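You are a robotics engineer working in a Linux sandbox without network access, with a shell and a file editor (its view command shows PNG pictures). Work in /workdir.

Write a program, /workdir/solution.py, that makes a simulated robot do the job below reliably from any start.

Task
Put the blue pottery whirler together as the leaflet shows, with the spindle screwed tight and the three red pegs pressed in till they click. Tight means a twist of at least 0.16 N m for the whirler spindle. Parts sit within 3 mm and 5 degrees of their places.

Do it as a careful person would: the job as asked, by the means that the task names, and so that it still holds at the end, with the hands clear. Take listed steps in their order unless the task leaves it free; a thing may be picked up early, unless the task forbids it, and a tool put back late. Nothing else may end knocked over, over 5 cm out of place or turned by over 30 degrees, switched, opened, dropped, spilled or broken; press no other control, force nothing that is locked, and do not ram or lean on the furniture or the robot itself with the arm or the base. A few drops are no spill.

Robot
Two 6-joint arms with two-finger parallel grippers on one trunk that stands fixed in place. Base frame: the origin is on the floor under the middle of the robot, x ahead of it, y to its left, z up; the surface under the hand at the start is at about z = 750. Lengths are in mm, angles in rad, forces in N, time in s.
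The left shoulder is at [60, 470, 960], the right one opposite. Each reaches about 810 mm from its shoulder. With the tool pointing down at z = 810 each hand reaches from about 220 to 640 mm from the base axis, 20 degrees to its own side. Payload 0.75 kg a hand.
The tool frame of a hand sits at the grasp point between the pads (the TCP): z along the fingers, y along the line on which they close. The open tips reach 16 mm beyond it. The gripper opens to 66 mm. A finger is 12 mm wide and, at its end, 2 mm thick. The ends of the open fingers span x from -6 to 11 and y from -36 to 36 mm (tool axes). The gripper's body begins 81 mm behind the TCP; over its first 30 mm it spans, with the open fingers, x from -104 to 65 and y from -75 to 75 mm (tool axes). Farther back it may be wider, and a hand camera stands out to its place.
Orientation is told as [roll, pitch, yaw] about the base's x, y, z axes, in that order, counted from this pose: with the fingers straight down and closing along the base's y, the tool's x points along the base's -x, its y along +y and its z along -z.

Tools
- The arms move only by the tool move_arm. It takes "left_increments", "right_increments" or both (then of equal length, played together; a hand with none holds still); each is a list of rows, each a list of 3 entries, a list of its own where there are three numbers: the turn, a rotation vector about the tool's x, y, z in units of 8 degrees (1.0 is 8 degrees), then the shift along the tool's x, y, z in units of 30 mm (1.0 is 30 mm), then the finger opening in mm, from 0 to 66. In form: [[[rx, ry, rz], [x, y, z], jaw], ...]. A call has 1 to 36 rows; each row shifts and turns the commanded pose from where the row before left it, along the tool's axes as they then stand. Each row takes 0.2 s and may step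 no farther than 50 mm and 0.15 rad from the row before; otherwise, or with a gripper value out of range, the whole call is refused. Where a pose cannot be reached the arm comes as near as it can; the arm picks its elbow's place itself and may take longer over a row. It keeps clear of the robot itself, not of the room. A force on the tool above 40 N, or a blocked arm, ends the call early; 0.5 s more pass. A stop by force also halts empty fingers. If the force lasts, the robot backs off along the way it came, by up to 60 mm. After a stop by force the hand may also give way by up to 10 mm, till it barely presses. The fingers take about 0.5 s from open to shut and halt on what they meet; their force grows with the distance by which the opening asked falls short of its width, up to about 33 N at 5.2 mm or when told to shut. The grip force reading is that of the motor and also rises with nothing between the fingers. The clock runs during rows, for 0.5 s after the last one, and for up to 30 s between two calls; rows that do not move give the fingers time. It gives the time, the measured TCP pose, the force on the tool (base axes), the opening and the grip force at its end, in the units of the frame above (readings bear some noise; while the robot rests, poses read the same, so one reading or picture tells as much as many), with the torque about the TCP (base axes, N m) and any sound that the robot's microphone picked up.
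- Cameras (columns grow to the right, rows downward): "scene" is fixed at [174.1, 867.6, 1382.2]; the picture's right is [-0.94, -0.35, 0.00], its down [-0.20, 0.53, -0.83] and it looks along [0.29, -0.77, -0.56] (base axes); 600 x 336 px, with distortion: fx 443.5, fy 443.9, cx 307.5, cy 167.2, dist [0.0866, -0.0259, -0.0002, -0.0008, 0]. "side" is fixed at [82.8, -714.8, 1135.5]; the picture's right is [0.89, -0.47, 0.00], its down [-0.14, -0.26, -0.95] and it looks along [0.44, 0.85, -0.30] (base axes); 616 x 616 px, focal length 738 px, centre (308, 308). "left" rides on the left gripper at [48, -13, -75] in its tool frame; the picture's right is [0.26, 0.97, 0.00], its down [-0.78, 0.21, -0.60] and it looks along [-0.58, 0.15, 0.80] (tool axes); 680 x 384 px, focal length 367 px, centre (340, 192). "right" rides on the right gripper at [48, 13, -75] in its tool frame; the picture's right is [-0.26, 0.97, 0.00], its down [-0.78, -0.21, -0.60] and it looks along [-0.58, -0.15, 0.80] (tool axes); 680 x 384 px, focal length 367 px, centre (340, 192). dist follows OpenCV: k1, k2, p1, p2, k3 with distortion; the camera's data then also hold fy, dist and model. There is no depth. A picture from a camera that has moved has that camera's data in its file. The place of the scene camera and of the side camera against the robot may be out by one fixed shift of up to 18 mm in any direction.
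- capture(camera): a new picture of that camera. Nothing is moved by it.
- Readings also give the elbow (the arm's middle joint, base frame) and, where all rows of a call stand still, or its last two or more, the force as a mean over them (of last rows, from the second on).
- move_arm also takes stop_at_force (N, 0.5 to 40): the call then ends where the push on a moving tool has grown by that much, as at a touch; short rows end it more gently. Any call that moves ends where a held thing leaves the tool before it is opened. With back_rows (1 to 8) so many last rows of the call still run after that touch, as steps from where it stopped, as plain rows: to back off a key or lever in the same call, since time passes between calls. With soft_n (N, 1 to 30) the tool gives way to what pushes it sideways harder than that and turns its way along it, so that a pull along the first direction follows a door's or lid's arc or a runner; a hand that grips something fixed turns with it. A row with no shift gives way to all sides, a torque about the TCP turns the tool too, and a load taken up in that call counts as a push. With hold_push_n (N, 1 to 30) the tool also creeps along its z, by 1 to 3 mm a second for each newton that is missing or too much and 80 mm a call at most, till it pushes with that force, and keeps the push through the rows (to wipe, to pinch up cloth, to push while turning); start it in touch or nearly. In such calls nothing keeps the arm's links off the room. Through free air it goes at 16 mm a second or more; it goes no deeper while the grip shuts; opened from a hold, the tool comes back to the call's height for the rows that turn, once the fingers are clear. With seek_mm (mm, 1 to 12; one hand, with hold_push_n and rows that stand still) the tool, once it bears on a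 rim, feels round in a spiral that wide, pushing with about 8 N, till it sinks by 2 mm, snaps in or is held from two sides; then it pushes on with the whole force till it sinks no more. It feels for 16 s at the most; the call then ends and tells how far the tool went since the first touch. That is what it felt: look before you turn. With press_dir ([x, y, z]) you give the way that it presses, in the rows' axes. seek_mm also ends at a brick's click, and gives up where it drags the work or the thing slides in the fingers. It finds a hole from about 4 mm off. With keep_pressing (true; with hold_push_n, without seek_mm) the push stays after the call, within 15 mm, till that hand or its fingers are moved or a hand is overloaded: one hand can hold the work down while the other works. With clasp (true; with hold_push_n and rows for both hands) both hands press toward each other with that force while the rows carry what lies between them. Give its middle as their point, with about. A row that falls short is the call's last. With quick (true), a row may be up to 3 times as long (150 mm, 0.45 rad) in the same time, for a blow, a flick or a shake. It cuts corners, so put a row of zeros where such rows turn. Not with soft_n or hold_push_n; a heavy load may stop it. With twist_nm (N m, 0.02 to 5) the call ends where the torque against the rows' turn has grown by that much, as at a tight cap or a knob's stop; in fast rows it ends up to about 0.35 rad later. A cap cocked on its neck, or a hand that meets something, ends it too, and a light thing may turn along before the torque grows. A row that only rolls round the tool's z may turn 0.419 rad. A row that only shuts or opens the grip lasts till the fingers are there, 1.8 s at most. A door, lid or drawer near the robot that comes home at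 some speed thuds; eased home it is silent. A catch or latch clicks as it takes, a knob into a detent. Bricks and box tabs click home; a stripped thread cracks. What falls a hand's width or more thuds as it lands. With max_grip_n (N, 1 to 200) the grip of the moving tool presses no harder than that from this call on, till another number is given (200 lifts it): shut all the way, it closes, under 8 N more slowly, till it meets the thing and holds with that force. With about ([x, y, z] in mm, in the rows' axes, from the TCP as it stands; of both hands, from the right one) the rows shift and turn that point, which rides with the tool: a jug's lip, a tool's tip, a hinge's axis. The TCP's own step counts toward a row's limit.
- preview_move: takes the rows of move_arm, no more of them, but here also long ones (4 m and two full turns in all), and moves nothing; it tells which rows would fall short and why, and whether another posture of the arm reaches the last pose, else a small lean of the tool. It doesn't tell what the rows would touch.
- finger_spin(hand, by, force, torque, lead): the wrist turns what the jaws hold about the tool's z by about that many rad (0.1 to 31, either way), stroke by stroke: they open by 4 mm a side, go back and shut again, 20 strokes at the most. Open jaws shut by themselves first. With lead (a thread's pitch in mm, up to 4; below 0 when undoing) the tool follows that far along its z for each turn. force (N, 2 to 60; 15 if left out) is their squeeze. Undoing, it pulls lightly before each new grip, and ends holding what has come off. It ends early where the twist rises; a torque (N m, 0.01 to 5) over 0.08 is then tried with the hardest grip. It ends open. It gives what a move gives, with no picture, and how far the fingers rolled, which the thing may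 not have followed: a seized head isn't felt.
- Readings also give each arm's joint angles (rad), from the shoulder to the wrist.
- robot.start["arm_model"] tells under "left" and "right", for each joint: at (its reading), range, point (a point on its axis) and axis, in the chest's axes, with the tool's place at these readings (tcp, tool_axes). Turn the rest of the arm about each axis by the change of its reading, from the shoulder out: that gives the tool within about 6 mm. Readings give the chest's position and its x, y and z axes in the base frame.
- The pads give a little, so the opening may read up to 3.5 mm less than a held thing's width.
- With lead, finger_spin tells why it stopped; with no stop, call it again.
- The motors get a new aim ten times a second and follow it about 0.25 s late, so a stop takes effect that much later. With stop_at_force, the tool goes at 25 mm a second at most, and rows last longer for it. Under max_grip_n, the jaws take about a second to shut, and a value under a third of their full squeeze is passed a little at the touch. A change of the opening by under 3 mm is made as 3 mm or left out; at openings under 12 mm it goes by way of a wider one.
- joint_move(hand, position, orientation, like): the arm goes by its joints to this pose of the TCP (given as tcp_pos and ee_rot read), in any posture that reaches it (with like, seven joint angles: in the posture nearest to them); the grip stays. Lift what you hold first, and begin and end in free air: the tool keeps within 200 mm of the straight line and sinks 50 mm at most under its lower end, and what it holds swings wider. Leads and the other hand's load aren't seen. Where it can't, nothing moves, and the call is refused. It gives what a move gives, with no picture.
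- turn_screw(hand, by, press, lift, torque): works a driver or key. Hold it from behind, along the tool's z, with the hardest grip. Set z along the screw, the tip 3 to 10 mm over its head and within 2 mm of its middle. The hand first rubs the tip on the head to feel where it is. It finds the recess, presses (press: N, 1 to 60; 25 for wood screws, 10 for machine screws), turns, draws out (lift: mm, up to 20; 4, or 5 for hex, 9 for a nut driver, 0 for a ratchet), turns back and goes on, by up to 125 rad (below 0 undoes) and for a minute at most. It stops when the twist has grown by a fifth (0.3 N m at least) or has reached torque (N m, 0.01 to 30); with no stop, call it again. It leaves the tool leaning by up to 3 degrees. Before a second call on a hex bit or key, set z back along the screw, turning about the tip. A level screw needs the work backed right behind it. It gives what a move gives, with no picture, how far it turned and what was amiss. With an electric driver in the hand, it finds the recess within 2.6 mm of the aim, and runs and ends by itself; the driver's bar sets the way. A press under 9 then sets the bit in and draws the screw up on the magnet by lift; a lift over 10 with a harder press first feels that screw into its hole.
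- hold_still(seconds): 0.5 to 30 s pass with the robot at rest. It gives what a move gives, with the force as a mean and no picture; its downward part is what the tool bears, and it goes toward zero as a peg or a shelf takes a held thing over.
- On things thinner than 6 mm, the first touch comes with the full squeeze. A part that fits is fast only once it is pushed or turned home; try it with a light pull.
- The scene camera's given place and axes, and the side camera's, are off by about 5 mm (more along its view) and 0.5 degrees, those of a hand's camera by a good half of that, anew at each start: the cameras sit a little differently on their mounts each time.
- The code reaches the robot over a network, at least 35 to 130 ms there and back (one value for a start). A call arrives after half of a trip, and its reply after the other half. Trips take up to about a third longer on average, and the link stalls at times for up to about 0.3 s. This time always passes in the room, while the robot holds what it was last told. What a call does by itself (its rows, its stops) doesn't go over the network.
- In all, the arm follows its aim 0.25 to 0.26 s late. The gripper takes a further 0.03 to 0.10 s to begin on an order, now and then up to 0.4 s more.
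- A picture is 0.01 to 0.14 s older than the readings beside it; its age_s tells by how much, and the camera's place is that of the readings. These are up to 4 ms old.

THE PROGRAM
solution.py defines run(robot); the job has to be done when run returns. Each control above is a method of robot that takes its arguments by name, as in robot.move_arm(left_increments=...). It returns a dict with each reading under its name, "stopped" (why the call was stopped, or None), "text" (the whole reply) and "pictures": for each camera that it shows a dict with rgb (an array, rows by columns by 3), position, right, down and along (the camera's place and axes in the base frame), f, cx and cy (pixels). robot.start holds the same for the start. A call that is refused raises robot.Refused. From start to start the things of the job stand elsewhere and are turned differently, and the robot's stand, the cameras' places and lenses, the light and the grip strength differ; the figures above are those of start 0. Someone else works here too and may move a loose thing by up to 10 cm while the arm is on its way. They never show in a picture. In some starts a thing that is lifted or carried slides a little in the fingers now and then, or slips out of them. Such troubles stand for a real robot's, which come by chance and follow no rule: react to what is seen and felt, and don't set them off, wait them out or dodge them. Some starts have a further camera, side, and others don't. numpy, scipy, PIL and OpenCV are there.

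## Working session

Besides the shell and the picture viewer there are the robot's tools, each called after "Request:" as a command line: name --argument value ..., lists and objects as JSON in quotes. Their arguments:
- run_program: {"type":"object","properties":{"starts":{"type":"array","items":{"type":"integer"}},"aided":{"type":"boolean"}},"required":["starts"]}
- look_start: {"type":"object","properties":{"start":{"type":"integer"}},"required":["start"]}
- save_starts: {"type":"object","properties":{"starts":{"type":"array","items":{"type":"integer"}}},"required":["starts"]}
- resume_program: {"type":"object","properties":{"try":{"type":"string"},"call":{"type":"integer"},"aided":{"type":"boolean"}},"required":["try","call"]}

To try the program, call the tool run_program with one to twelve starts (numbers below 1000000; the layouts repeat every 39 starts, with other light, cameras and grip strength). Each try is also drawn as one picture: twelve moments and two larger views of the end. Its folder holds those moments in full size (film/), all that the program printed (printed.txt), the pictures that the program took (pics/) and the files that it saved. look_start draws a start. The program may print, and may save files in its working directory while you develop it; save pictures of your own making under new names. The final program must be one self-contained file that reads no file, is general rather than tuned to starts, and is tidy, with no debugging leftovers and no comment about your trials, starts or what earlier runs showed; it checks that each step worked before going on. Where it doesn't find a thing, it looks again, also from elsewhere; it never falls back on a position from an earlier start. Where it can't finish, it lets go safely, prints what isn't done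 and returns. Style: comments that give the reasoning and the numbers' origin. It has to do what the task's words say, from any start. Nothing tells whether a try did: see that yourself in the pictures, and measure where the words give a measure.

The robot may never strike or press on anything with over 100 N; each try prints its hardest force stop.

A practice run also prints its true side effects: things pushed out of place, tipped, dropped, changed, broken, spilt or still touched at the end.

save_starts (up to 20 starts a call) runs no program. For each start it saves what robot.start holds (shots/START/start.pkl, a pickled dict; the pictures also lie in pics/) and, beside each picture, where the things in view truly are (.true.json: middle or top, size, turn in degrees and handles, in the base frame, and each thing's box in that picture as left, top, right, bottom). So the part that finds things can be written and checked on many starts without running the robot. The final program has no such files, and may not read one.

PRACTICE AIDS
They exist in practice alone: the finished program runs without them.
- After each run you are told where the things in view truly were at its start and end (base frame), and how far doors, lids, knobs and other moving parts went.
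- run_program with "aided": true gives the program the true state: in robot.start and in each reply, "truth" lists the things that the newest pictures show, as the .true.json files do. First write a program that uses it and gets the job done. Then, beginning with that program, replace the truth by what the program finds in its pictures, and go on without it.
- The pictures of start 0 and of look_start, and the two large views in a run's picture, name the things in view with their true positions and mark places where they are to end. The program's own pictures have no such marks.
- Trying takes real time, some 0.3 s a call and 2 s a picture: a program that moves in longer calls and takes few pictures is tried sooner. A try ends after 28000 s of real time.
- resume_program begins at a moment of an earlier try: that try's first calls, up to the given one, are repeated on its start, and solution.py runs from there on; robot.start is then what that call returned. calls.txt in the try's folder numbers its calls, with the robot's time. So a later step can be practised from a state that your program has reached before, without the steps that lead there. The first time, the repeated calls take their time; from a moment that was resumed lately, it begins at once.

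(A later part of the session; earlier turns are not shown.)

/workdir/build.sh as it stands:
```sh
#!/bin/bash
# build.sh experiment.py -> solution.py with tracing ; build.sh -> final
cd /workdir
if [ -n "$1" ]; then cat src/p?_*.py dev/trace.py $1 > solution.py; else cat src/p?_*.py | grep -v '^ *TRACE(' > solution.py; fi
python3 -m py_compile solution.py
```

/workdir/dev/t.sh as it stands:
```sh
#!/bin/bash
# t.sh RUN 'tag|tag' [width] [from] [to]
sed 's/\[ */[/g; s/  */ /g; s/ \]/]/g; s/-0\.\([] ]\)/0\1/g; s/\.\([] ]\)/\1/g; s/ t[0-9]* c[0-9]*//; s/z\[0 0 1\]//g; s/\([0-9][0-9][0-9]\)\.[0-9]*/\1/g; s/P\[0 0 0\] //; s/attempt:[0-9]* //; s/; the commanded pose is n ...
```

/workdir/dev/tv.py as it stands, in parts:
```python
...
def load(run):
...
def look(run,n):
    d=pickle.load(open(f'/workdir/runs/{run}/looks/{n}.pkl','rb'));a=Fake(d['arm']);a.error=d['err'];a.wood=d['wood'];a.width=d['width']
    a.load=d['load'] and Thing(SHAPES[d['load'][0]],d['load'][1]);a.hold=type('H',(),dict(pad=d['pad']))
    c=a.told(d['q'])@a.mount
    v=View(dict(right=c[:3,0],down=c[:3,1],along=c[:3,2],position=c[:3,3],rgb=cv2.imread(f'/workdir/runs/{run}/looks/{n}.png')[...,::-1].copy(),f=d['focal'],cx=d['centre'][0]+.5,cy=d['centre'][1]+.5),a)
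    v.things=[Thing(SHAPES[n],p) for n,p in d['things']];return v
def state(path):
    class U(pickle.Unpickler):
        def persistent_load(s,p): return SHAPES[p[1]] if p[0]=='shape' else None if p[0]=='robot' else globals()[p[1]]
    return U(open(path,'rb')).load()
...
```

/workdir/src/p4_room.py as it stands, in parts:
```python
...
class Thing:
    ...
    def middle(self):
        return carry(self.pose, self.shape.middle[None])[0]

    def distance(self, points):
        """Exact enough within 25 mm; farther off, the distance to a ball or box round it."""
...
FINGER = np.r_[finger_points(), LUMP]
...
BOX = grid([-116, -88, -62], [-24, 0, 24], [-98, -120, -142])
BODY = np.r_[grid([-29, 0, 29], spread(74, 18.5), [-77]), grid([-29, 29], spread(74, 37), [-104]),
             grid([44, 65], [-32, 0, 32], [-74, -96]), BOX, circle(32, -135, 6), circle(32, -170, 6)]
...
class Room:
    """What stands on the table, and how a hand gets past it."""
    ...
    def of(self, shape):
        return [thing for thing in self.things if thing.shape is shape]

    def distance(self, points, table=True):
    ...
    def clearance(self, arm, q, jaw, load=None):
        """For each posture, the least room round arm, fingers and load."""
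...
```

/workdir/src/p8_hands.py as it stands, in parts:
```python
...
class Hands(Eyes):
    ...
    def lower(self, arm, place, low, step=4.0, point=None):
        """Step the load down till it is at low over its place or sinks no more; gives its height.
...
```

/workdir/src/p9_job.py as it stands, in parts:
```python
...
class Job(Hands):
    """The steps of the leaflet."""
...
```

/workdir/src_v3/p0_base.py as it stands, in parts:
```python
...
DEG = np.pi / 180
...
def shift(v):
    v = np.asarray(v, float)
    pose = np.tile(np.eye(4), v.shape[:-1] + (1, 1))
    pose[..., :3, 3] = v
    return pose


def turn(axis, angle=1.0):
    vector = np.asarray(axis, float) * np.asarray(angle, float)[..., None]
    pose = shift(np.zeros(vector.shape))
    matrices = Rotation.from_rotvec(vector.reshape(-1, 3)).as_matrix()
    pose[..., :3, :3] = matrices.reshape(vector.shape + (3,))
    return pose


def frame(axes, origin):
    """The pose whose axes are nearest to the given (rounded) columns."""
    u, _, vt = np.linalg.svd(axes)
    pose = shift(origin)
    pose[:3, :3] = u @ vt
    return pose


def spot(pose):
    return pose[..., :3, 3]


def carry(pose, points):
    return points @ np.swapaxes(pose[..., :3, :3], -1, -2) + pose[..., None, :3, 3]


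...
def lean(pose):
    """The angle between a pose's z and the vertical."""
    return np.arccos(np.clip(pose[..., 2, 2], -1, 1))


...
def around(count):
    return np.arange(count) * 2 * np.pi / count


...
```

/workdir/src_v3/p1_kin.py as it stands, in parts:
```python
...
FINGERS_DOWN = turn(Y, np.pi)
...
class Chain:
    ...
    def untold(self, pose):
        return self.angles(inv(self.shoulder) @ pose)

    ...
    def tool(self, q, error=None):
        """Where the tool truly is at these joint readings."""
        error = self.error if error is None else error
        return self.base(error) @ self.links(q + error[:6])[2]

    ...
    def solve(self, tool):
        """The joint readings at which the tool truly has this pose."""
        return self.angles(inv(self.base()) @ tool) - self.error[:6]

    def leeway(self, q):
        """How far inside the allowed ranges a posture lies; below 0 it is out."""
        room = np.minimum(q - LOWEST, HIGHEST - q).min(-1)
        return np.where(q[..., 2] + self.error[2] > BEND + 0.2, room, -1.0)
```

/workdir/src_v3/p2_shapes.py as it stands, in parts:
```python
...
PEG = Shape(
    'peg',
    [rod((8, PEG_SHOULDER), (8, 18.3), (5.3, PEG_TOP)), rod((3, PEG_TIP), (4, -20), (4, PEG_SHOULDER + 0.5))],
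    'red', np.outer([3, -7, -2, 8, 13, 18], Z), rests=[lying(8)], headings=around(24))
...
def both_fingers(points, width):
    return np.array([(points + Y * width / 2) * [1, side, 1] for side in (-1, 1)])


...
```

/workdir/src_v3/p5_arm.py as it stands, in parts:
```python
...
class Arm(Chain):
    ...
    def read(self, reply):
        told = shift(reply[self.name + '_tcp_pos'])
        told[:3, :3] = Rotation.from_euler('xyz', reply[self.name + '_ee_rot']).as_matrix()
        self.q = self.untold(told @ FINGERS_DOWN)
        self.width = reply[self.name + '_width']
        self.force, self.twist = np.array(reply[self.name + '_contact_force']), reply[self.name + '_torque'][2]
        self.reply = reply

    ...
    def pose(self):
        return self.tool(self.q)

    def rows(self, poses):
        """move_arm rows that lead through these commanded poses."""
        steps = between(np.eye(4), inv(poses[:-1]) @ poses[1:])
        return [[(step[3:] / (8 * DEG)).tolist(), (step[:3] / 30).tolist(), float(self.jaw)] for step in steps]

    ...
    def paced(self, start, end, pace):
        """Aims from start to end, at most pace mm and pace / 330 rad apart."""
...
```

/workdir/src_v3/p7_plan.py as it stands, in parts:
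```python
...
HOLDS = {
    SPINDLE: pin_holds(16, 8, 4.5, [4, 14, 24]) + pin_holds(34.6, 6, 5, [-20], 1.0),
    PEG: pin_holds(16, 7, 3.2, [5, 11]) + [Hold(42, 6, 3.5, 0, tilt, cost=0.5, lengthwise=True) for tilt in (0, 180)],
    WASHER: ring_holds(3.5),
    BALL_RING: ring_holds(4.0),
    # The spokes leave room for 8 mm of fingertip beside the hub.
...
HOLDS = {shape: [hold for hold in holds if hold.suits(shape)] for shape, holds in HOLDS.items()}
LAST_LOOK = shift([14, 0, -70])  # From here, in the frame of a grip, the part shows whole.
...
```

View /tmp/a.png

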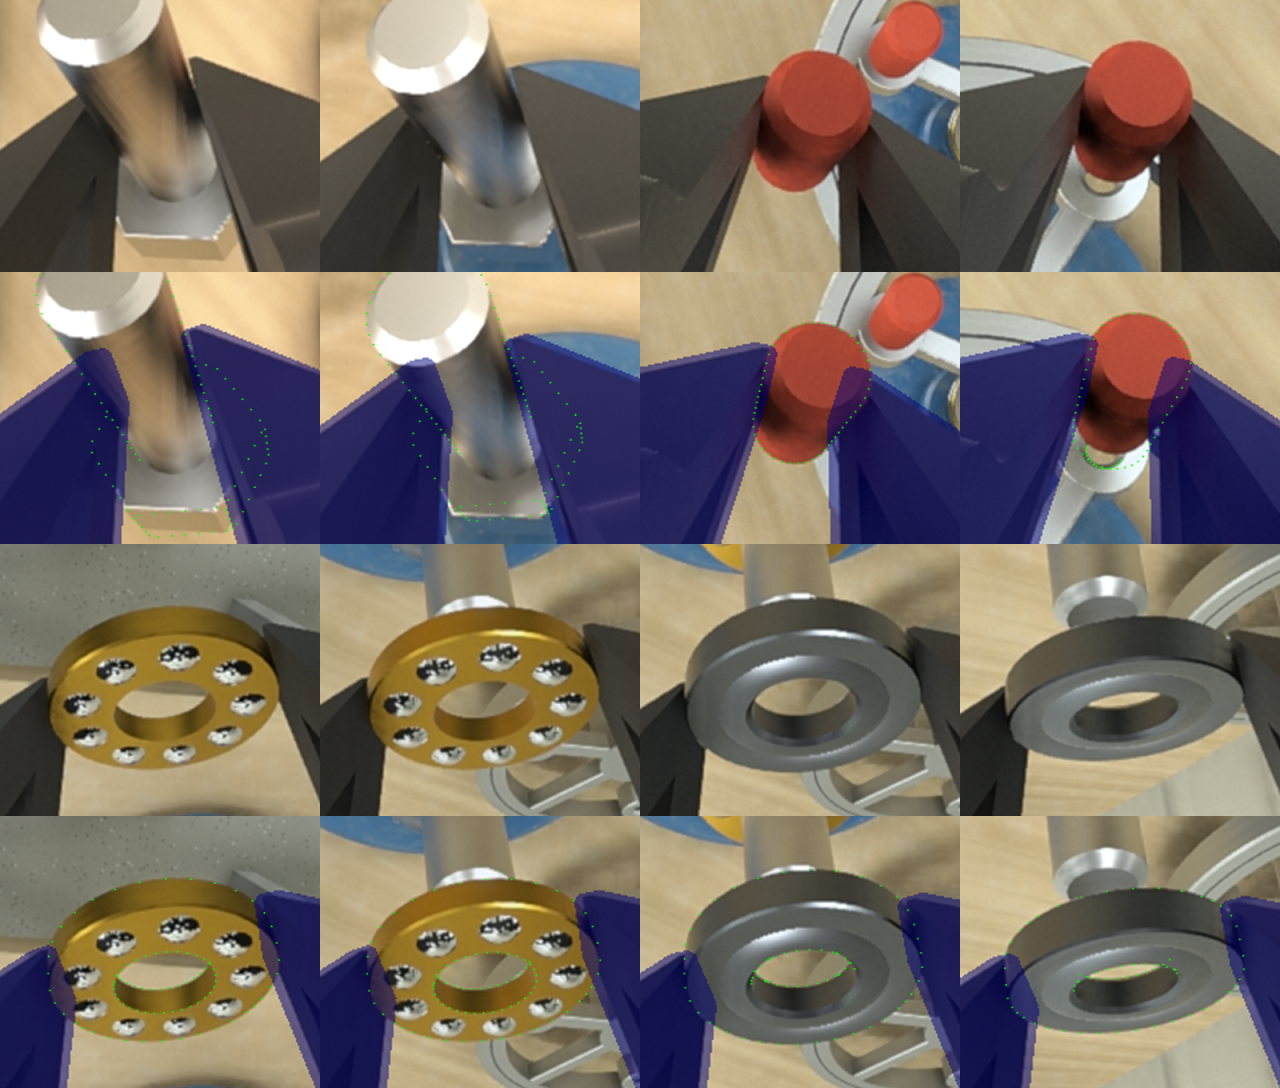

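```bash
cd /workdir; cat > /tmp/t7.py <<'EOF'
exec(open('/workdir/dev/tv.py').read())
L=pickle.load(open('/workdir/runs/022_start48/log.pkl','rb'));v=look('022_start48',367);a=v.arm
for n,k,arg,out in L:
    if 368<=n<=378:
        told=shift(out['right_tcp_pos']);told[:3,:3]=Rotation.from_euler('xyz',out['right_ee_rot']).as_matrix();q=a.untold(told@FINGERS_DOWN);T=a.tool(q)
        P=carry(T,np.r_[BODY,both_fingers(FINGER,30).reshape(-1,3)]);d=[(t.distance(P).min().round(1),t.shape.name,carry(inv(T),P)[t.distance(P).argmin()].round()) for t in v.things if t.shape is not PEG]
        print(n,q,spot(T),out['right_contact_force'],out['right_torque'],sorted(d,key=lambda x:x[0])[:2])
print(T,carry(T,BOX).min(0),carry(T,BOX).max(0))
EOF
python3 /tmp/t7.py; cat > dev/e16.py <<'EOF'
def run(robot):
    for c in ('scene','side','left','right'):
        try: robot.capture(camera=c)
        except Exception as x: print(x)
EOF
./build.sh dev/e16.py
```

```text
368 [ 0.66  0.89  1.21 -0.37  1.47 -0.72] [ 468.85 -251.7   781.81] [0.2, 1.0, 3.1] [-0.05, 0.15, 0.05] [(np.float64(4.4), 'board', array([-5., 16.,  8.])), (np.float64(54.2), 'foot', array([-116.,   24., -142.]))]
369 [ 0.66  0.89  1.22 -0.39  1.45 -0.72] [ 472.14 -253.85  780.87] [2.8, 2.3, 1.2] [-0.02, 0.17, 0.04] [(np.float64(3.8), 'board', array([-5., 16.,  8.])), (np.float64(55.8), 'foot', array([-116.,   24., -142.]))]
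370 [ 0.65  0.89  1.22 -0.36  1.45 -0.73] [ 470.14 -253.84  777.8 ] [-4.0, -3.6, -0.7] [-0.02, -0.09, -0.04] [(np.float64(3.3), 'board', array([-4., 21.,  8.])), (np.float64(57.3), 'foot', array([-116.,   24., -142.]))]
371 [ 0.65  0.89  1.22 -0.38  1.45 -0.72] [ 472.14 -256.01  778.83] [-0.5, -1.1, -0.2] [0.1, 0.04, 0.05] [(np.float64(4.8), 'board', array([-6., 16.,  3.])), (np.float64(58.6), 'foot', array([-116.,   24., -142.]))]
372 [ 0.65  0.89  1.22 -0.37  1.45 -0.72] [ 470.94 -254.83  779.31] [-7.0, -3.9, 1.5] [0.04, -0.1, 0.05] [(np.float64(4.3), 'board', array([-4., 21.,  8.])), (np.float64(57.8), 'foot', array([-116.,   24., -142.]))]
373 [ 0.65  0.89  1.22 -0.37  1.44 -0.72] [ 472.34 -255.3   775.84] [0.5, 4.5, 14.0] [0.02, 0.4, -0.05] [(np.float64(1.8), 'board', array([-6., 16.,  3.])), (np.float64(58.3), 'foot', array([-116.,   24., -142.]))]
374 [ 0.66  0.88  1.25 -0.4   1.41 -0.7 ] [ 472.24 -255.05  776.21] [4.0, 7.3, 13.8] [0.0, 0.47, -0.03] [(np.float64(1.7), 'board', array([-6., 16.,  3.])), (np.float64(57.4), 'foot', array([-116.,   24., -142.]))]
375 [ 0.65  0.88  1.24 -0.38  1.42 -0.72] [ 472.14 -255.22  775.88] [-2.1, 1.5, 19.9] [-0.01, 0.32, -0.08] [(np.float64(1.7), 'board', array([-6., 16.,  3.])), (np.float64(58.5), 'foot', array([-116.,   24., -142.]))]
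376 [ 0.65  0.86  1.27 -0.38  1.39 -0.71] [ 472.14 -255.48  776.12] [4.3, 7.3, 15.4] [0.03, 0.45, -0.07] [(np.float64(1.8), 'board', array([-6., 16.,  3.])), (np.float64(59.8), 'foot', array([-116.,   24., -142.]))]
377 [ 0.65  0.86  1.28 -0.38  1.39 -0.71] [ 470.04 -256.38  775.8 ] [0.9, 5.3, 15.7] [-0.08, 0.3, 0.03] [(np.float64(2.2), 'board', array([-6., 16.,  3.])), (np.float64(60.7), 'foot', array([-116.,   24., -142.]))]
378 [ 0.63  0.77  1.27 -0.36  1.48 -0.75] [ 471.15 -263.03  823.18] [1.0, 0.1, -4.9] [0.08, -0.13, -0.01] [(np.float64(26.6), 'board', array([-2., 18., 16.])), (np.float64(68.4), 'head', array([-116.,   24., -142.]))]
[[  -0.12   -0.99   -0.05  471.15]
 [  -0.86    0.13   -0.49 -263.03]
 [   0.49   -0.01   -0.87  823.18]
 [   0.      0.      0.      1.  ]] [ 459.78 -164.82  851.39] [516.09 -90.52 916.89]
```

Request:
resume_program --try "022_start48" --call 376

```text
start 48: the program ran to its end; ended at 735 s after 4 calls; force stops 0; side effects: bw board is still touched; picture: runs/023_start48/film.png
truly, at the start (base frame, mm): bearing washer middle [310.0, -215.0, 779.0], turned 90.0 degrees; ball ring middle [385.0, -215.0, 780.0], turned 90.0 degrees; bearing washer middle [460.0, -215.0, 779.0], turned 90.0 degrees; spoked whirler head middle [461.0, 224.0, 770.0], turned 142.0 degrees; whirler spindle middle [360.0, -107.0, 763.0], turned -81.0 degrees; centring peg middle [452.0, -99.0, 758.0], turned 139.0 degrees; centring peg middle [585.0, -212.0, 758.0], turned 164.0 degrees; centring peg middle [464.0, -272.0, 758.0], turned -97.0 degrees; cast whirler foot middle [410.0, 15.0, 771.0], turned -90.0 degrees; whirler parts board middle [400.0, -185.0, 765.0], turned -90.0 degrees
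truly, at the end (base frame, mm): bearing washer middle [376.0, 48.0, 811.0], turned -102.0 degrees; ball ring middle [376.0, 48.0, 819.0], turned -99.0 degrees; bearing washer middle [376.0, 49.0, 826.0], turned 121.0 degrees; spoked whirler head middle [376.0, 49.0, 850.0], turned 130.0 degrees; whirler spindle middle [376.0, 48.0, 821.0], turned -158.0 degrees; centring peg middle [452.0, -99.0, 758.0], turned 139.0 degrees; centring peg middle [260.0, 61.0, 758.0], turned 0.0 degrees; centring peg middle [464.0, -272.0, 758.0], turned -97.0 degrees; whirler parts board middle [398.0, -189.0, 765.0], turned -89.0 degrees; cast whirler foot middle [376.0, 48.0, 771.0], turned -88.0 degrees; leaflet middle [715.0, 57.0, 883.0], turned -94.0 degrees
```

```bash
cd /workdir; cat > dev/lg.py <<'EOF'
# lg.py RUN lookN from to : joints, true-ish tool place, force and nearest things per call
exec(open('/workdir/dev/tv.py').read())
run=sys.argv[1];L=pickle.load(open(f'/workdir/runs/{run}/log.pkl','rb'));v=look(run,int(sys.argv[2]));a=v.arm;h=a.name
for n,k,arg,out in L:
    if int(sys.argv[3])<=n<=int(sys.argv[4]):
        told=shift(out[h+'_tcp_pos']);told[:3,:3]=Rotation.from_euler('xyz',out[h+'_ee_rot']).as_matrix();q=a.untold(told@FINGERS_DOWN);T=a.tool(q)
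        P=carry(T,np.r_[BODY,both_fingers(FINGER,out[h+'_width']).reshape(-1,3)]);d=[(float(t.distance(P).min().round(1)),t.shape.name,carry(inv(T),P)[t.distance(P).argmin()].round().tolist()) for t in v.things]
        print(n,q,spot(T).round(1),out[h+'_contact_force'],out[h+'_width'],*sorted(d,key=lambda x:x[0])[0],'minx',P[:,0].min().round(),out['stopped'] or '')
print(T[:3,:3].T.ravel())
EOF
python3 dev/lg.py 022_start48 484 483 499; dev/t.sh 022_start40 'plan|things|before|drag' 200 | tail -4; python3 - <<'EOF'
import glob,pickle
exec(open('/workdir/dev/tv.py').read())
f=sorted(glob.glob('/workdir/runs/022_start40/state_*.pkl'),key=lambda x:int(x.split('_')[-1][:-4]))[-1];print(f)
e=state(f)
for t in e.room.things: print(t.shape.name,spot(t.pose),t.pose[:3,2])
print([a.error[:6]/DEG for a in e.arms])
EOF
```

```text
483 [0.9  0.23 2.3  1.39 0.44 1.06] [264.7 116.7 845.4] [-2.4, 5.6, 1.9] 65.6 14.9 head [9.0, -37.0, 12.0] minx 186.0 
485 [0.93 0.42 2.24 1.75 0.46 0.7 ] [267.8  93.9 797.6] [-2.8, 4.9, 4.6] 29.6 5.6 peg [-2.0, 15.0, 16.0] minx 189.0 
486 [0.93 0.42 2.24 1.76 0.46 0.7 ] [267.9  93.7 797.6] [-1.9, 3.8, 3.8] 29.6 5.5 peg [-2.0, 15.0, 16.0] minx 189.0 
487 [0.93 0.42 2.24 1.76 0.46 0.7 ] [268.   93.5 797.6] [-2.8, 3.7, 3.3] 29.6 5.4 peg [-3.0, 15.0, 16.0] minx 189.0 
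488 [0.93 0.42 2.24 1.75 0.46 0.71] [268.1  93.2 797.8] [-1.5, 3.6, 4.5] 29.6 5.5 peg [-3.0, 15.0, 16.0] minx 190.0 
489 [0.93 0.42 2.24 1.75 0.46 0.71] [268.2  93.  797.8] [-2.7, 4.4, 3.8] 29.6 5.4 peg [-2.0, 15.0, 16.0] minx 190.0 
490 [0.93 0.42 2.24 1.73 0.46 0.73] [267.1  93.3 797. ] [0.0, 0.8, -2.8] 29.6 6.0 peg [-3.0, 15.0, 16.0] minx 189.0 
491 [0.93 0.42 2.24 1.74 0.46 0.71] [268.   93.3 797.3] [-0.7, 1.0, 0.4] 29.6 5.2 peg [-2.0, 15.0, 16.0] minx 190.0 
492 [0.93 0.42 2.24 1.71 0.45 0.74] [267.3  94.6 796. ] [-2.0, 1.8, -2.8] 29.6 5.2 peg [-2.0, 15.0, 16.0] minx 189.0 
493 [0.93 0.42 2.24 1.71 0.45 0.74] [267.4  94.5 796.1] [-1.7, 0.9, -2.3] 29.6 5.1 peg [-2.0, 15.0, 16.0] minx 190.0 
494 [0.93 0.42 2.24 1.69 0.44 0.75] [267.5  95.5 795.3] [-1.4, 3.2, -2.4] 29.6 4.6 peg [-2.0, 15.0, 16.0] minx 190.0 
495 [0.93 0.42 2.23 1.69 0.44 0.76] [268.5  95.6 795. ] [0.2, 2.1, -1.9] 29.6 3.6 peg [-2.0, 15.0, 16.0] minx 190.0 
496 [0.93 0.42 2.23 1.72 0.45 0.74] [269.3  93.1 797.4] [-2.3, 3.5, 3.7] 29.6 4.2 peg [-2.0, 15.0, 16.0] minx 191.0 
497 [0.93 0.42 2.23 1.72 0.45 0.74] [269.4  92.9 797.3] [-3.2, 3.2, 3.9] 29.6 4.1 peg [-3.0, 15.0, 16.0] minx 191.0 
498 [0.93 0.42 2.23 1.72 0.45 0.74] [269.4  92.7 797.5] [-2.5, 3.6, 4.8] 29.6 4.2 peg [-2.0, 15.0, 16.0] minx 191.0 
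499 [0.93 0.43 2.23 1.72 0.45 0.74] [269.2  92.3 796.6] [-2.0, 3.8, 4.6] 29.6 4.0 peg [-3.0, 15.0, 16.0] minx 191.0 
[ 0.04 -0.74  0.67 -1.   -0.05  0.    0.03 -0.67 -0.74]
#414 plan <peg [338 -196 758] z[0.01 1 0]> 2.30 right H(w16 jaw30 h5 tilt-55 c0.0) None
#414 plan <peg [639 -44.82 758] z[0.47 -0.88 0]> inf left H(w16 jaw30 h5 tilt66 c0.0) None
#416 plan <peg [338 -196 758] z[0.01 1 0]> 2.30 right H(w16 jaw30 h5 tilt-55 c0.0) None
#416 plan <peg [639 -44.82 758] z[0.47 -0.88 0]> inf left H(w16 jaw30 h5 tilt66 c0.0) None
/workdir/runs/022_start40/state_400.pkl
leaflet [708.11 -74.45 754.07] [0.5  0.02 0.87]
head [575.85 177.75 750.  ] [0. 0. 1.]
peg [ 338.05 -196.6   758.  ] [0.01 1.   0.  ]
peg [639.48 -44.82 758.  ] [ 0.47 -0.88  0.  ]
board [ 540.86 -263.95  750.03] [-0.  0.  1.]
peg [365.83 -44.83 758.  ] [0.93 0.36 0.  ]
foot [420.35  70.2  749.7 ] [0. 0. 1.]
spindle [420.61  69.87 819.7 ] [0. 0. 1.]
washer [420.35  70.2  807.7 ] [0. 0. 1.]
ball ring [420.35  70.2  814.7 ] [0. 0. 1.]
washer [420.35  70.2  822.7 ] [0. 0. 1.]
[array([-1.19, -0.4 ,  0.6 ,  1.76, -1.36,  2.81]), array([-1.82, -0.15,  0.02,  4.89, -1.19, -3.1 ])]
```

```bash
cd /workdir; python3 - <<'EOF'
import pickle
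s=pickle.load(open('shots/1/start.pkl','rb'))
m=s['arm_model']['right']
print(m.keys() if isinstance(m,dict) else type(m))
for j in m['joints']: print(j['range'],j['at'])
EOF
cat > dev/e17.py <<'EOF'
def run(robot):
    e=Job(robot);a=e.left;r=Room([])
    for name,R,y in (('side box low',frame(np.array([[0.04,-0.74,0.67],[-1,-0.05,0],[0.03,-0.67,-0.74]]).T,[0,0,0]),90),('side2',frame(np.array([[0.04,-0.74,0.67],[-1,-0.05,0],[0.03,-0.67,-0.74]]).T,[0,0,0])@turn(Z,np.pi),90),
                     ('down',FINGERS_DOWN,150),('down90',FINGERS_DOWN@turn(Z,1.57),150),('down180',FINGERS_DOWN@turn(Z,2.8),150),('out30',turn(Y,-.5)@FINGERS_DOWN,100),('out30b',turn(Y,-.5)@FINGERS_DOWN@turn(Z,2.8),100)):
        for x in range(390,190,-10):
            T=shift([x,y,770])@R;q=a.untold(T)
            aims=a.paced(a.q,q+[0,-.25,0,0,0,0],44)+a.paced(q+[0,-.25,0,0,0,0],q,44)
            P=a.told(np.array([a.q,*aims]));P=P[np.unique(np.linspace(0,len(P)-1,30).astype(int))]
            try: t=robot.preview_move(left_increments=a.rows(P))['text']
            except robot.Refused as z: t='refused '+str(z)
            if x==390: print(name,t[:150])
            if 'short' in t.lower() and 'no row' not in t.lower() and 'none' not in t.lower():
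                B=carry(T,BODY);print(name,x,q,'minx',B[:,0].min().round(),'platform',np.maximum(B[:,0]-165,B[:,2]-850).min().round(),t[:400]);break
EOF
./build.sh dev/e17.py
```

```text
dict_keys(['at', 'range', 'point', 'axis', 'slides', 'tcp', 'tool_axes'])Traceback (most recent call last):
  File "<stdin>", line 5, in <module>
KeyError: 'joints'
```

Request:
run_program --starts '[48]'

```text
start 48: the program ran to its end; ended at 13 s after 105 calls; force stops 0; side effects: none; picture: runs/024_start48/film.png
truly, at the start (base frame, mm): bearing washer middle [310.0, -215.0, 779.0], turned 90.0 degrees; ball ring middle [385.0, -215.0, 780.0], turned 90.0 degrees; bearing washer middle [460.0, -215.0, 779.0], turned 90.0 degrees; spoked whirler head middle [461.0, 224.0, 770.0], turned 142.0 degrees; whirler spindle middle [360.0, -107.0, 763.0], turned -81.0 degrees; centring peg middle [452.0, -99.0, 758.0], turned 139.0 degrees; centring peg middle [585.0, -212.0, 758.0], turned 164.0 degrees; centring peg middle [464.0, -272.0, 758.0], turned -97.0 degrees; cast whirler foot middle [410.0, 15.0, 771.0], turned -90.0 degrees; whirler parts board middle [400.0, -185.0, 765.0], turned -90.0 degrees
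truly, at the end (base frame, mm): bearing washer middle [310.0, -215.0, 779.0], turned 90.0 degrees; ball ring middle [385.0, -215.0, 780.0], turned 90.0 degrees; bearing washer middle [460.0, -215.0, 779.0], turned 90.0 degrees; spoked whirler head middle [461.0, 224.0, 770.0], turned 142.0 degrees; whirler spindle middle [360.0, -107.0, 763.0], turned -81.0 degrees; centring peg middle [452.0, -99.0, 758.0], turned 139.0 degrees; centring peg middle [585.0, -212.0, 758.0], turned 164.0 degrees; centring peg middle [464.0, -272.0, 758.0], turned -97.0 degrees; cast whirler foot middle [410.0, 15.0, 771.0], turned -90.0 degrees; whirler parts board middle [400.0, -185.0, 765.0], turned -90.0 degrees
side box low every row is in reach
side box low 250 [0.93 0.49 2.26 2.13 0.46 0.5 ] minx 172.0 platform 7.0 left hand would fall short: row 26 (row 26: the arm would meet the robot's body; short by 13.0 mm and 0.035 rad; no clear posture reaches the last pose from here; it does with the tool turned by [-0.192, 0.122, -0.122] rad about the base axes)
side2 every row is in reach
side2 250 [ 0.93  0.49  2.26  2.13  0.46 -2.65] minx 172.0 platform 7.0 left hand would fall short: row 29 (row 29: the arm would meet the robot's body; short by 16.0 mm and 0.035 rad; no clear posture reaches the last pose from here; it does with the tool turned by [0.0, 0.192, -0.175] rad about the base axes)
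down every row is in reach
down 200 [ 1.16  0.4   2.11 -0.    0.63  1.16] minx 135.0 platform -6.0 left hand would fall short: row 12 (row 12: the arm would meet the robot's body; short by 18.0 mm and 0.052 rad; no clear posture reaches the last pose from here; it does with the tool turned by [-0.192, 0.192, 0.0] rad about the base axes)
down90 every row is in reach
down90 230 [ 1.08  0.43  2.05 -0.    0.66 -0.49] minx 156.0 platform -3.0 left hand would fall short: row 17 (row 17: the arm would meet the robot's body; short by 28.0 mm and 0.07 rad; no clear posture reaches the last pose from here; it does with the tool turned by [0.0, 0.262, 0.0] rad about the base axes)
down180 every row is in reach
down180 220 [ 1.11  0.42  2.07 -0.    0.65 -1.69] minx 103.0 platform 3.0 left hand would fall short: row 27 (row 27: the arm would meet the robot's body; short by 9.0 mm and 0.017 rad; no clear posture reaches the last pose from here; it does with the tool turned by [0.244, 0.087, 0.0] rad about the base axes)
out30 every row is in reach
out30 270 [ 1.27  0.55  1.95 -0.84  0.67  1.95] minx 160.0 platform 2.0 left hand would fall short: row 14 (row 14: the arm would meet the robot's body; short by 12.0 mm and 0.017 rad; no clear posture reaches the last pose from here; it does with the tool turned by [-0.157, 0.175, -0.087] rad about the base axes)
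out30b every row is in reach
out30b 330 [ 1.13  0.59  1.85 -0.82  0.64 -1.01] minx 159.0 platform -6.0 left hand would fall short: row 29 (row 29: the arm would meet the robot's body; short by 10.0 mm and 0.017 rad; no clear posture reaches the last pose from here; it does with the tool turned by [0.209, 0.087, 0.122] rad about the base axes)
```

```bash
cd /workdir; python3 - <<'EOF'
import pickle
s=pickle.load(open('shots/1/start.pkl','rb'))
m=s['arm_model']['right']
print(m['range'],m['at'])
EOF
cat > /tmp/t8.py <<'EOF'
exec(open('/workdir/dev/tv.py').read())
e=state('/workdir/runs/022_start40/state_400.pkl');th=[t for t in e.room.of(PEG) if t.middle[0]>600][0];oth=[t for t in e.room.things if t is not th]
def H(x): return f'H(w{x.thickness:.0f} jaw{x.jaw:.0f} h{carry(x.tool,x.pad[None])[0,2]:.0f} tilt{np.arctan2(x.tool[0,2],-x.tool[2,2])/DEG:.0f} c{x.cost:.1f})'
arm=e.right
for h in HOLDS[PEG][-2:]:
    tools=th.pose@turn(Z,around(72))@h.entry
    tools=tools[(tools[:,2,2]<-.3)&(np.abs(tools[:,2,1])<.4)]
    q=arm.solve(np.array([tools,tools@shift(-20*Z),shift(55*Z)@tools,tools@LAST_LOOK]))
    lw=arm.leeway(q);cl=np.array([Room(oth).clearance(arm,p,j) for p,j in zip(q,(h.jaw,h.jaw,h.jaw,66))])
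    for j in np.flatnonzero(lw.min(0)>-.3): print(H(h),(180-lean(tools[j])/DEG).round(),lw[:,j],cl[:,j],q[0,j],q[3,j])
EOF
python3 /tmp/t8.py
```

```text
[[-3.05433, 3.05433], [-1.81514, 1.22173], [0.0, 0.0], [0.03491, 3.10669], [-3.05433, 3.05433], [-1.8326, 2.19911], [-3.05433, 3.05433]] [0.66514, -0.05952, 0.0, 1.64986, -0.00209, 1.57184, 0.66113]
H(w42 jaw54 h0 tilt29 c0.5) 35.0 [-0.09  0.03 -0.01  0.13] [-1.   20.59 57.5  54.12] [ 0.69  1.26  0.54 -0.23  0.77 -2.84] [ 0.7   0.97  0.89 -0.25  0.71 -2.82]
H(w42 jaw54 h0 tilt29 c0.5) 40.0 [-0.01  0.09  0.09  0.23] [ 4.04 19.36 51.51 43.74] [ 0.7   1.18  0.74 -0.3   0.57 -2.77] [ 0.71  0.91  1.07 -0.34  0.52 -2.72]
H(w42 jaw54 h0 tilt29 c0.5) 45.0 [0.03 0.08 0.14 0.07] [-2.73 11.41 50.51 39.36] [ 0.7   1.14  0.88 -0.43  0.4  -2.64] [ 0.72  0.87  1.21 -0.52  0.35 -2.54]
H(w42 jaw54 h0 tilt29 c0.5) 50.0 [-0.02 -0.05  0.05 -0.07] [-16.82  -1.    38.18  -1.  ] [ 0.71  1.11  0.97 -0.71  0.26 -2.36] [ 0.72  0.85  1.32 -0.99  0.21 -2.07]
H(w42 jaw54 h0 tilt29 c0.5) 55.0 [-0.1  -0.1  -0.07 -0.09] [-1. -1. -1. -1.] [ 0.71  1.11  1.05 -1.39  0.18 -1.68] [ 0.73  0.84  1.41 -1.94  0.19 -1.11]
H(w42 jaw54 h0 tilt29 c0.5) 60.0 [-0.07 -0.03 -0.09  0.02] [ -1.   -34.46  -1.     2.66] [ 0.71  1.11  1.1  -2.22  0.21 -0.85] [ 0.73  0.85  1.47 -2.52  0.3  -0.53]
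H(w42 jaw54 h0 tilt29 c0.5) 65.0 [ 0.04  0.03 -0.01 -0.03] [-57.79 -49.34  -2.79 -15.52] [ 0.72  1.13  1.14 -2.6   0.32 -0.47] [ 0.74  0.87  1.52 -2.73  0.44 -0.31]
H(w42 jaw54 h0 tilt29 c0.5) 70.0 [-0.06 -0.1   0.02 -0.13] [ -1.    -1.   -15.65  -1.  ] [ 0.72  1.15  1.16 -2.76  0.44 -0.31] [ 0.74  0.91  1.56 -2.83  0.59 -0.21]
H(w42 jaw54 h0 tilt-132 c0.5) 35.0 [-0.09  0.03 -0.01  0.13] [-1.   20.59 57.5  54.12] [ 0.69  1.26  0.54 -0.23  0.77 -2.84] [ 0.7   0.97  0.89 -0.25  0.71 -2.82]
H(w42 jaw54 h0 tilt-132 c0.5) 40.0 [-0.01  0.09  0.09  0.23] [ 4.04 19.36 51.51 43.74] [ 0.7   1.18  0.74 -0.3   0.57 -2.77] [ 0.71  0.91  1.07 -0.34  0.52 -2.72]
H(w42 jaw54 h0 tilt-132 c0.5) 45.0 [0.03 0.08 0.14 0.07] [-2.73 11.41 50.51 39.36] [ 0.7   1.14  0.88 -0.43  0.4  -2.64] [ 0.72  0.87  1.21 -0.52  0.35 -2.54]
H(w42 jaw54 h0 tilt-132 c0.5) 50.0 [-0.02 -0.05  0.05 -0.07] [-16.82  -1.    38.18  -1.  ] [ 0.71  1.11  0.97 -0.71  0.26 -2.36] [ 0.72  0.85  1.32 -0.99  0.21 -2.07]
H(w42 jaw54 h0 tilt-132 c0.5) 55.0 [-0.1  -0.1  -0.07 -0.09] [-1. -1. -1. -1.] [ 0.71  1.11  1.05 -1.39  0.18 -1.68] [ 0.73  0.84  1.41 -1.94  0.19 -1.11]
H(w42 jaw54 h0 tilt-132 c0.5) 60.0 [-0.07 -0.03 -0.09  0.02] [ -1.   -34.46  -1.     2.66] [ 0.71  1.11  1.1  -2.22  0.21 -0.85] [ 0.73  0.85  1.47 -2.52  0.3  -0.53]
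H(w42 jaw54 h0 tilt-132 c0.5) 65.0 [ 0.04  0.03 -0.01 -0.03] [-57.79 -49.34  -2.79 -15.52] [ 0.72  1.13  1.14 -2.6   0.32 -0.47] [ 0.74  0.87  1.52 -2.73  0.44 -0.31]
H(w42 jaw54 h0 tilt-132 c0.5) 70.0 [-0.06 -0.1   0.02 -0.13] [ -1.    -1.   -15.65  -1.  ] [ 0.72  1.15  1.16 -2.76  0.44 -0.31] [ 0.74  0.91  1.56 -2.83  0.59 -0.21]
```

```bash
cd /workdir; dev/t.sh 022_start71 '.' 230 481 560 | grep -vE 'TEXT|near|at |dip|lower|hover' | sed 's/\[\(washer\|ball ring\|head\) \[[-0-9. ]*\] z\[[-0-9. ]*\]/[/' | cut -c1-170; for r in 021_start7 021_start13 021_start24 022_start47 022_start48; do dev/t.sh $r 'whirler|load <head' 200 | grep -B1 -m1 'load <head' | head -1; done;  ls runs/022_start71/looks | grep png | sort -n | awk '$1+0>470 && $1+0<560' | tr '\n' ' '
```

```text
#481 lifted 41.40 [0.3 -1.3 -8.9] [-1.58 -2.7 17.2 10.9 -7.95 12.3]
#483 whirler <foot [408 65.4 750] > [foot [408 67.51 749]  m0.89 v0.18 t0.90]
#484 trouble stopped in row 11 (left hand): the held thing left the tool slip_on:1816 insert:1733 look_at_whirler:1677 find_whirler:1712 look_for:1297 explore:1206 go_to_
#493 search 0.87 [head [543 187 750]  m0.66 v1.00 t0.96] 2 True True [ m0.87 v1.00 t0.98]
#493 plan <head [543 187 750] > 0.03 left H(w42 jaw54 h40 tilt-4 c0.0) None
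#496 before <head [543 187 750] > [head [546 187 749]  m0.78 v0.58 t0.90]
#505 gripped 41.40 [0.02 -0.37 -0.2] [5.3 -3.3 3.7]
#506 lifted 41.40 [5.5 -3.4 -8.7] [-2.55 8.13 -12.81 0.92 12.69 -3.87]
#507 trouble stopped in row 6 (left hand): the held thing left the tool slip_on:1816 insert:1733 look_at_whirler:1672 go_to_best:1038 travel:1014 go:920
#517 search 0.82 [head [514 204 749]  m0.76 v1.00 t0.84] 2 True True [ m0.89 v1.00 t0.68]
#517 plan <head [514 204 750] > 0.03 left H(w42 jaw54 h40 tilt-4 c0.0) None
#519 before <head [514 204 750] > [head [515 204 749]  m0.80 v0.57 t0.86]
#524 gripped 41.40 [-0.02 0.39 -0.26] [-4.2 3.4 0.5]
#525 lifted 41.40 [1.3 -0.6 -9.5] [-2.72 1.73 6.52 7.52 -1.23 -5.28]
#527 whirler <foot [408 65.4 750] > [foot [406 63.54 749]  m0.55 v0.15 t0.90]
#532 search 0.74 [foot [408 65.16 750] z[0.01 0.01 1] m0.76 v1.00 t0.81] 2 True True [foot [408 65.11 750] z[0.01 0 1] m0.73 v1.00 t0.80]
#535 whirler <foot [408 65.16 750] > [foot [408 66.6 749]  m0.87 v0.31 t0.97]
#535 load <head [-0.03 0 48.68] z[0.07 0 -1]> P[-0.26 0.25 48.64]z[0.08 -0.01 -1] [ m0.76 v0.33 t0.88]
#538 load <head [-0.26 0.25 48.64] z[0.08 -0.01 -1]> P[-0.23 0.25 48.64]z[0.08 -0.01 -1] [ m0.79 v0.33 t0.97]
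#538 group [1.31 0.03 0.11 -0.03 -0.07 0] 0.66 0.22
#551 inserted 27.00 5.33
#556 left -0.57
#557 released [-0.38 0.22 0.1]
#560 on shaft 80.00 [head [409 66.86 829]  m0.79 v0.57 t0.94]
#560 plan <peg [434 -296 757] z[0.87 -0.44 -0.2]> 2.99 right H(w16 jaw30 h5 tilt60 c0.0) None
#312 whirler <foot [466 117 750] > [foot [466 118 749] z[0 0.01 1] m0.93 v0.36 t0.94]
#336 whirler <foot [464 114 750] > [foot [464 114 750] z[0 0.01 1] m0.94 v0.26 t0.93]
#372 whirler <foot [468 112 750] > [foot [468 112 749]  m0.89 v0.26 t0.93]
#406 whirler <foot [464 116 750] > [foot [464 116 749] z[0 -0.01 1] m0.97 v0.38 t0.87]
#334 whirler <foot [383 45.32 750] > [foot [381 44.93 749]  m0.95 v0.45 t0.91]
472.png 483.png 490.png 493.png 496.png 513.png 517.png 519.png 527.png 530.png 532.png 535.png 538.png 
```

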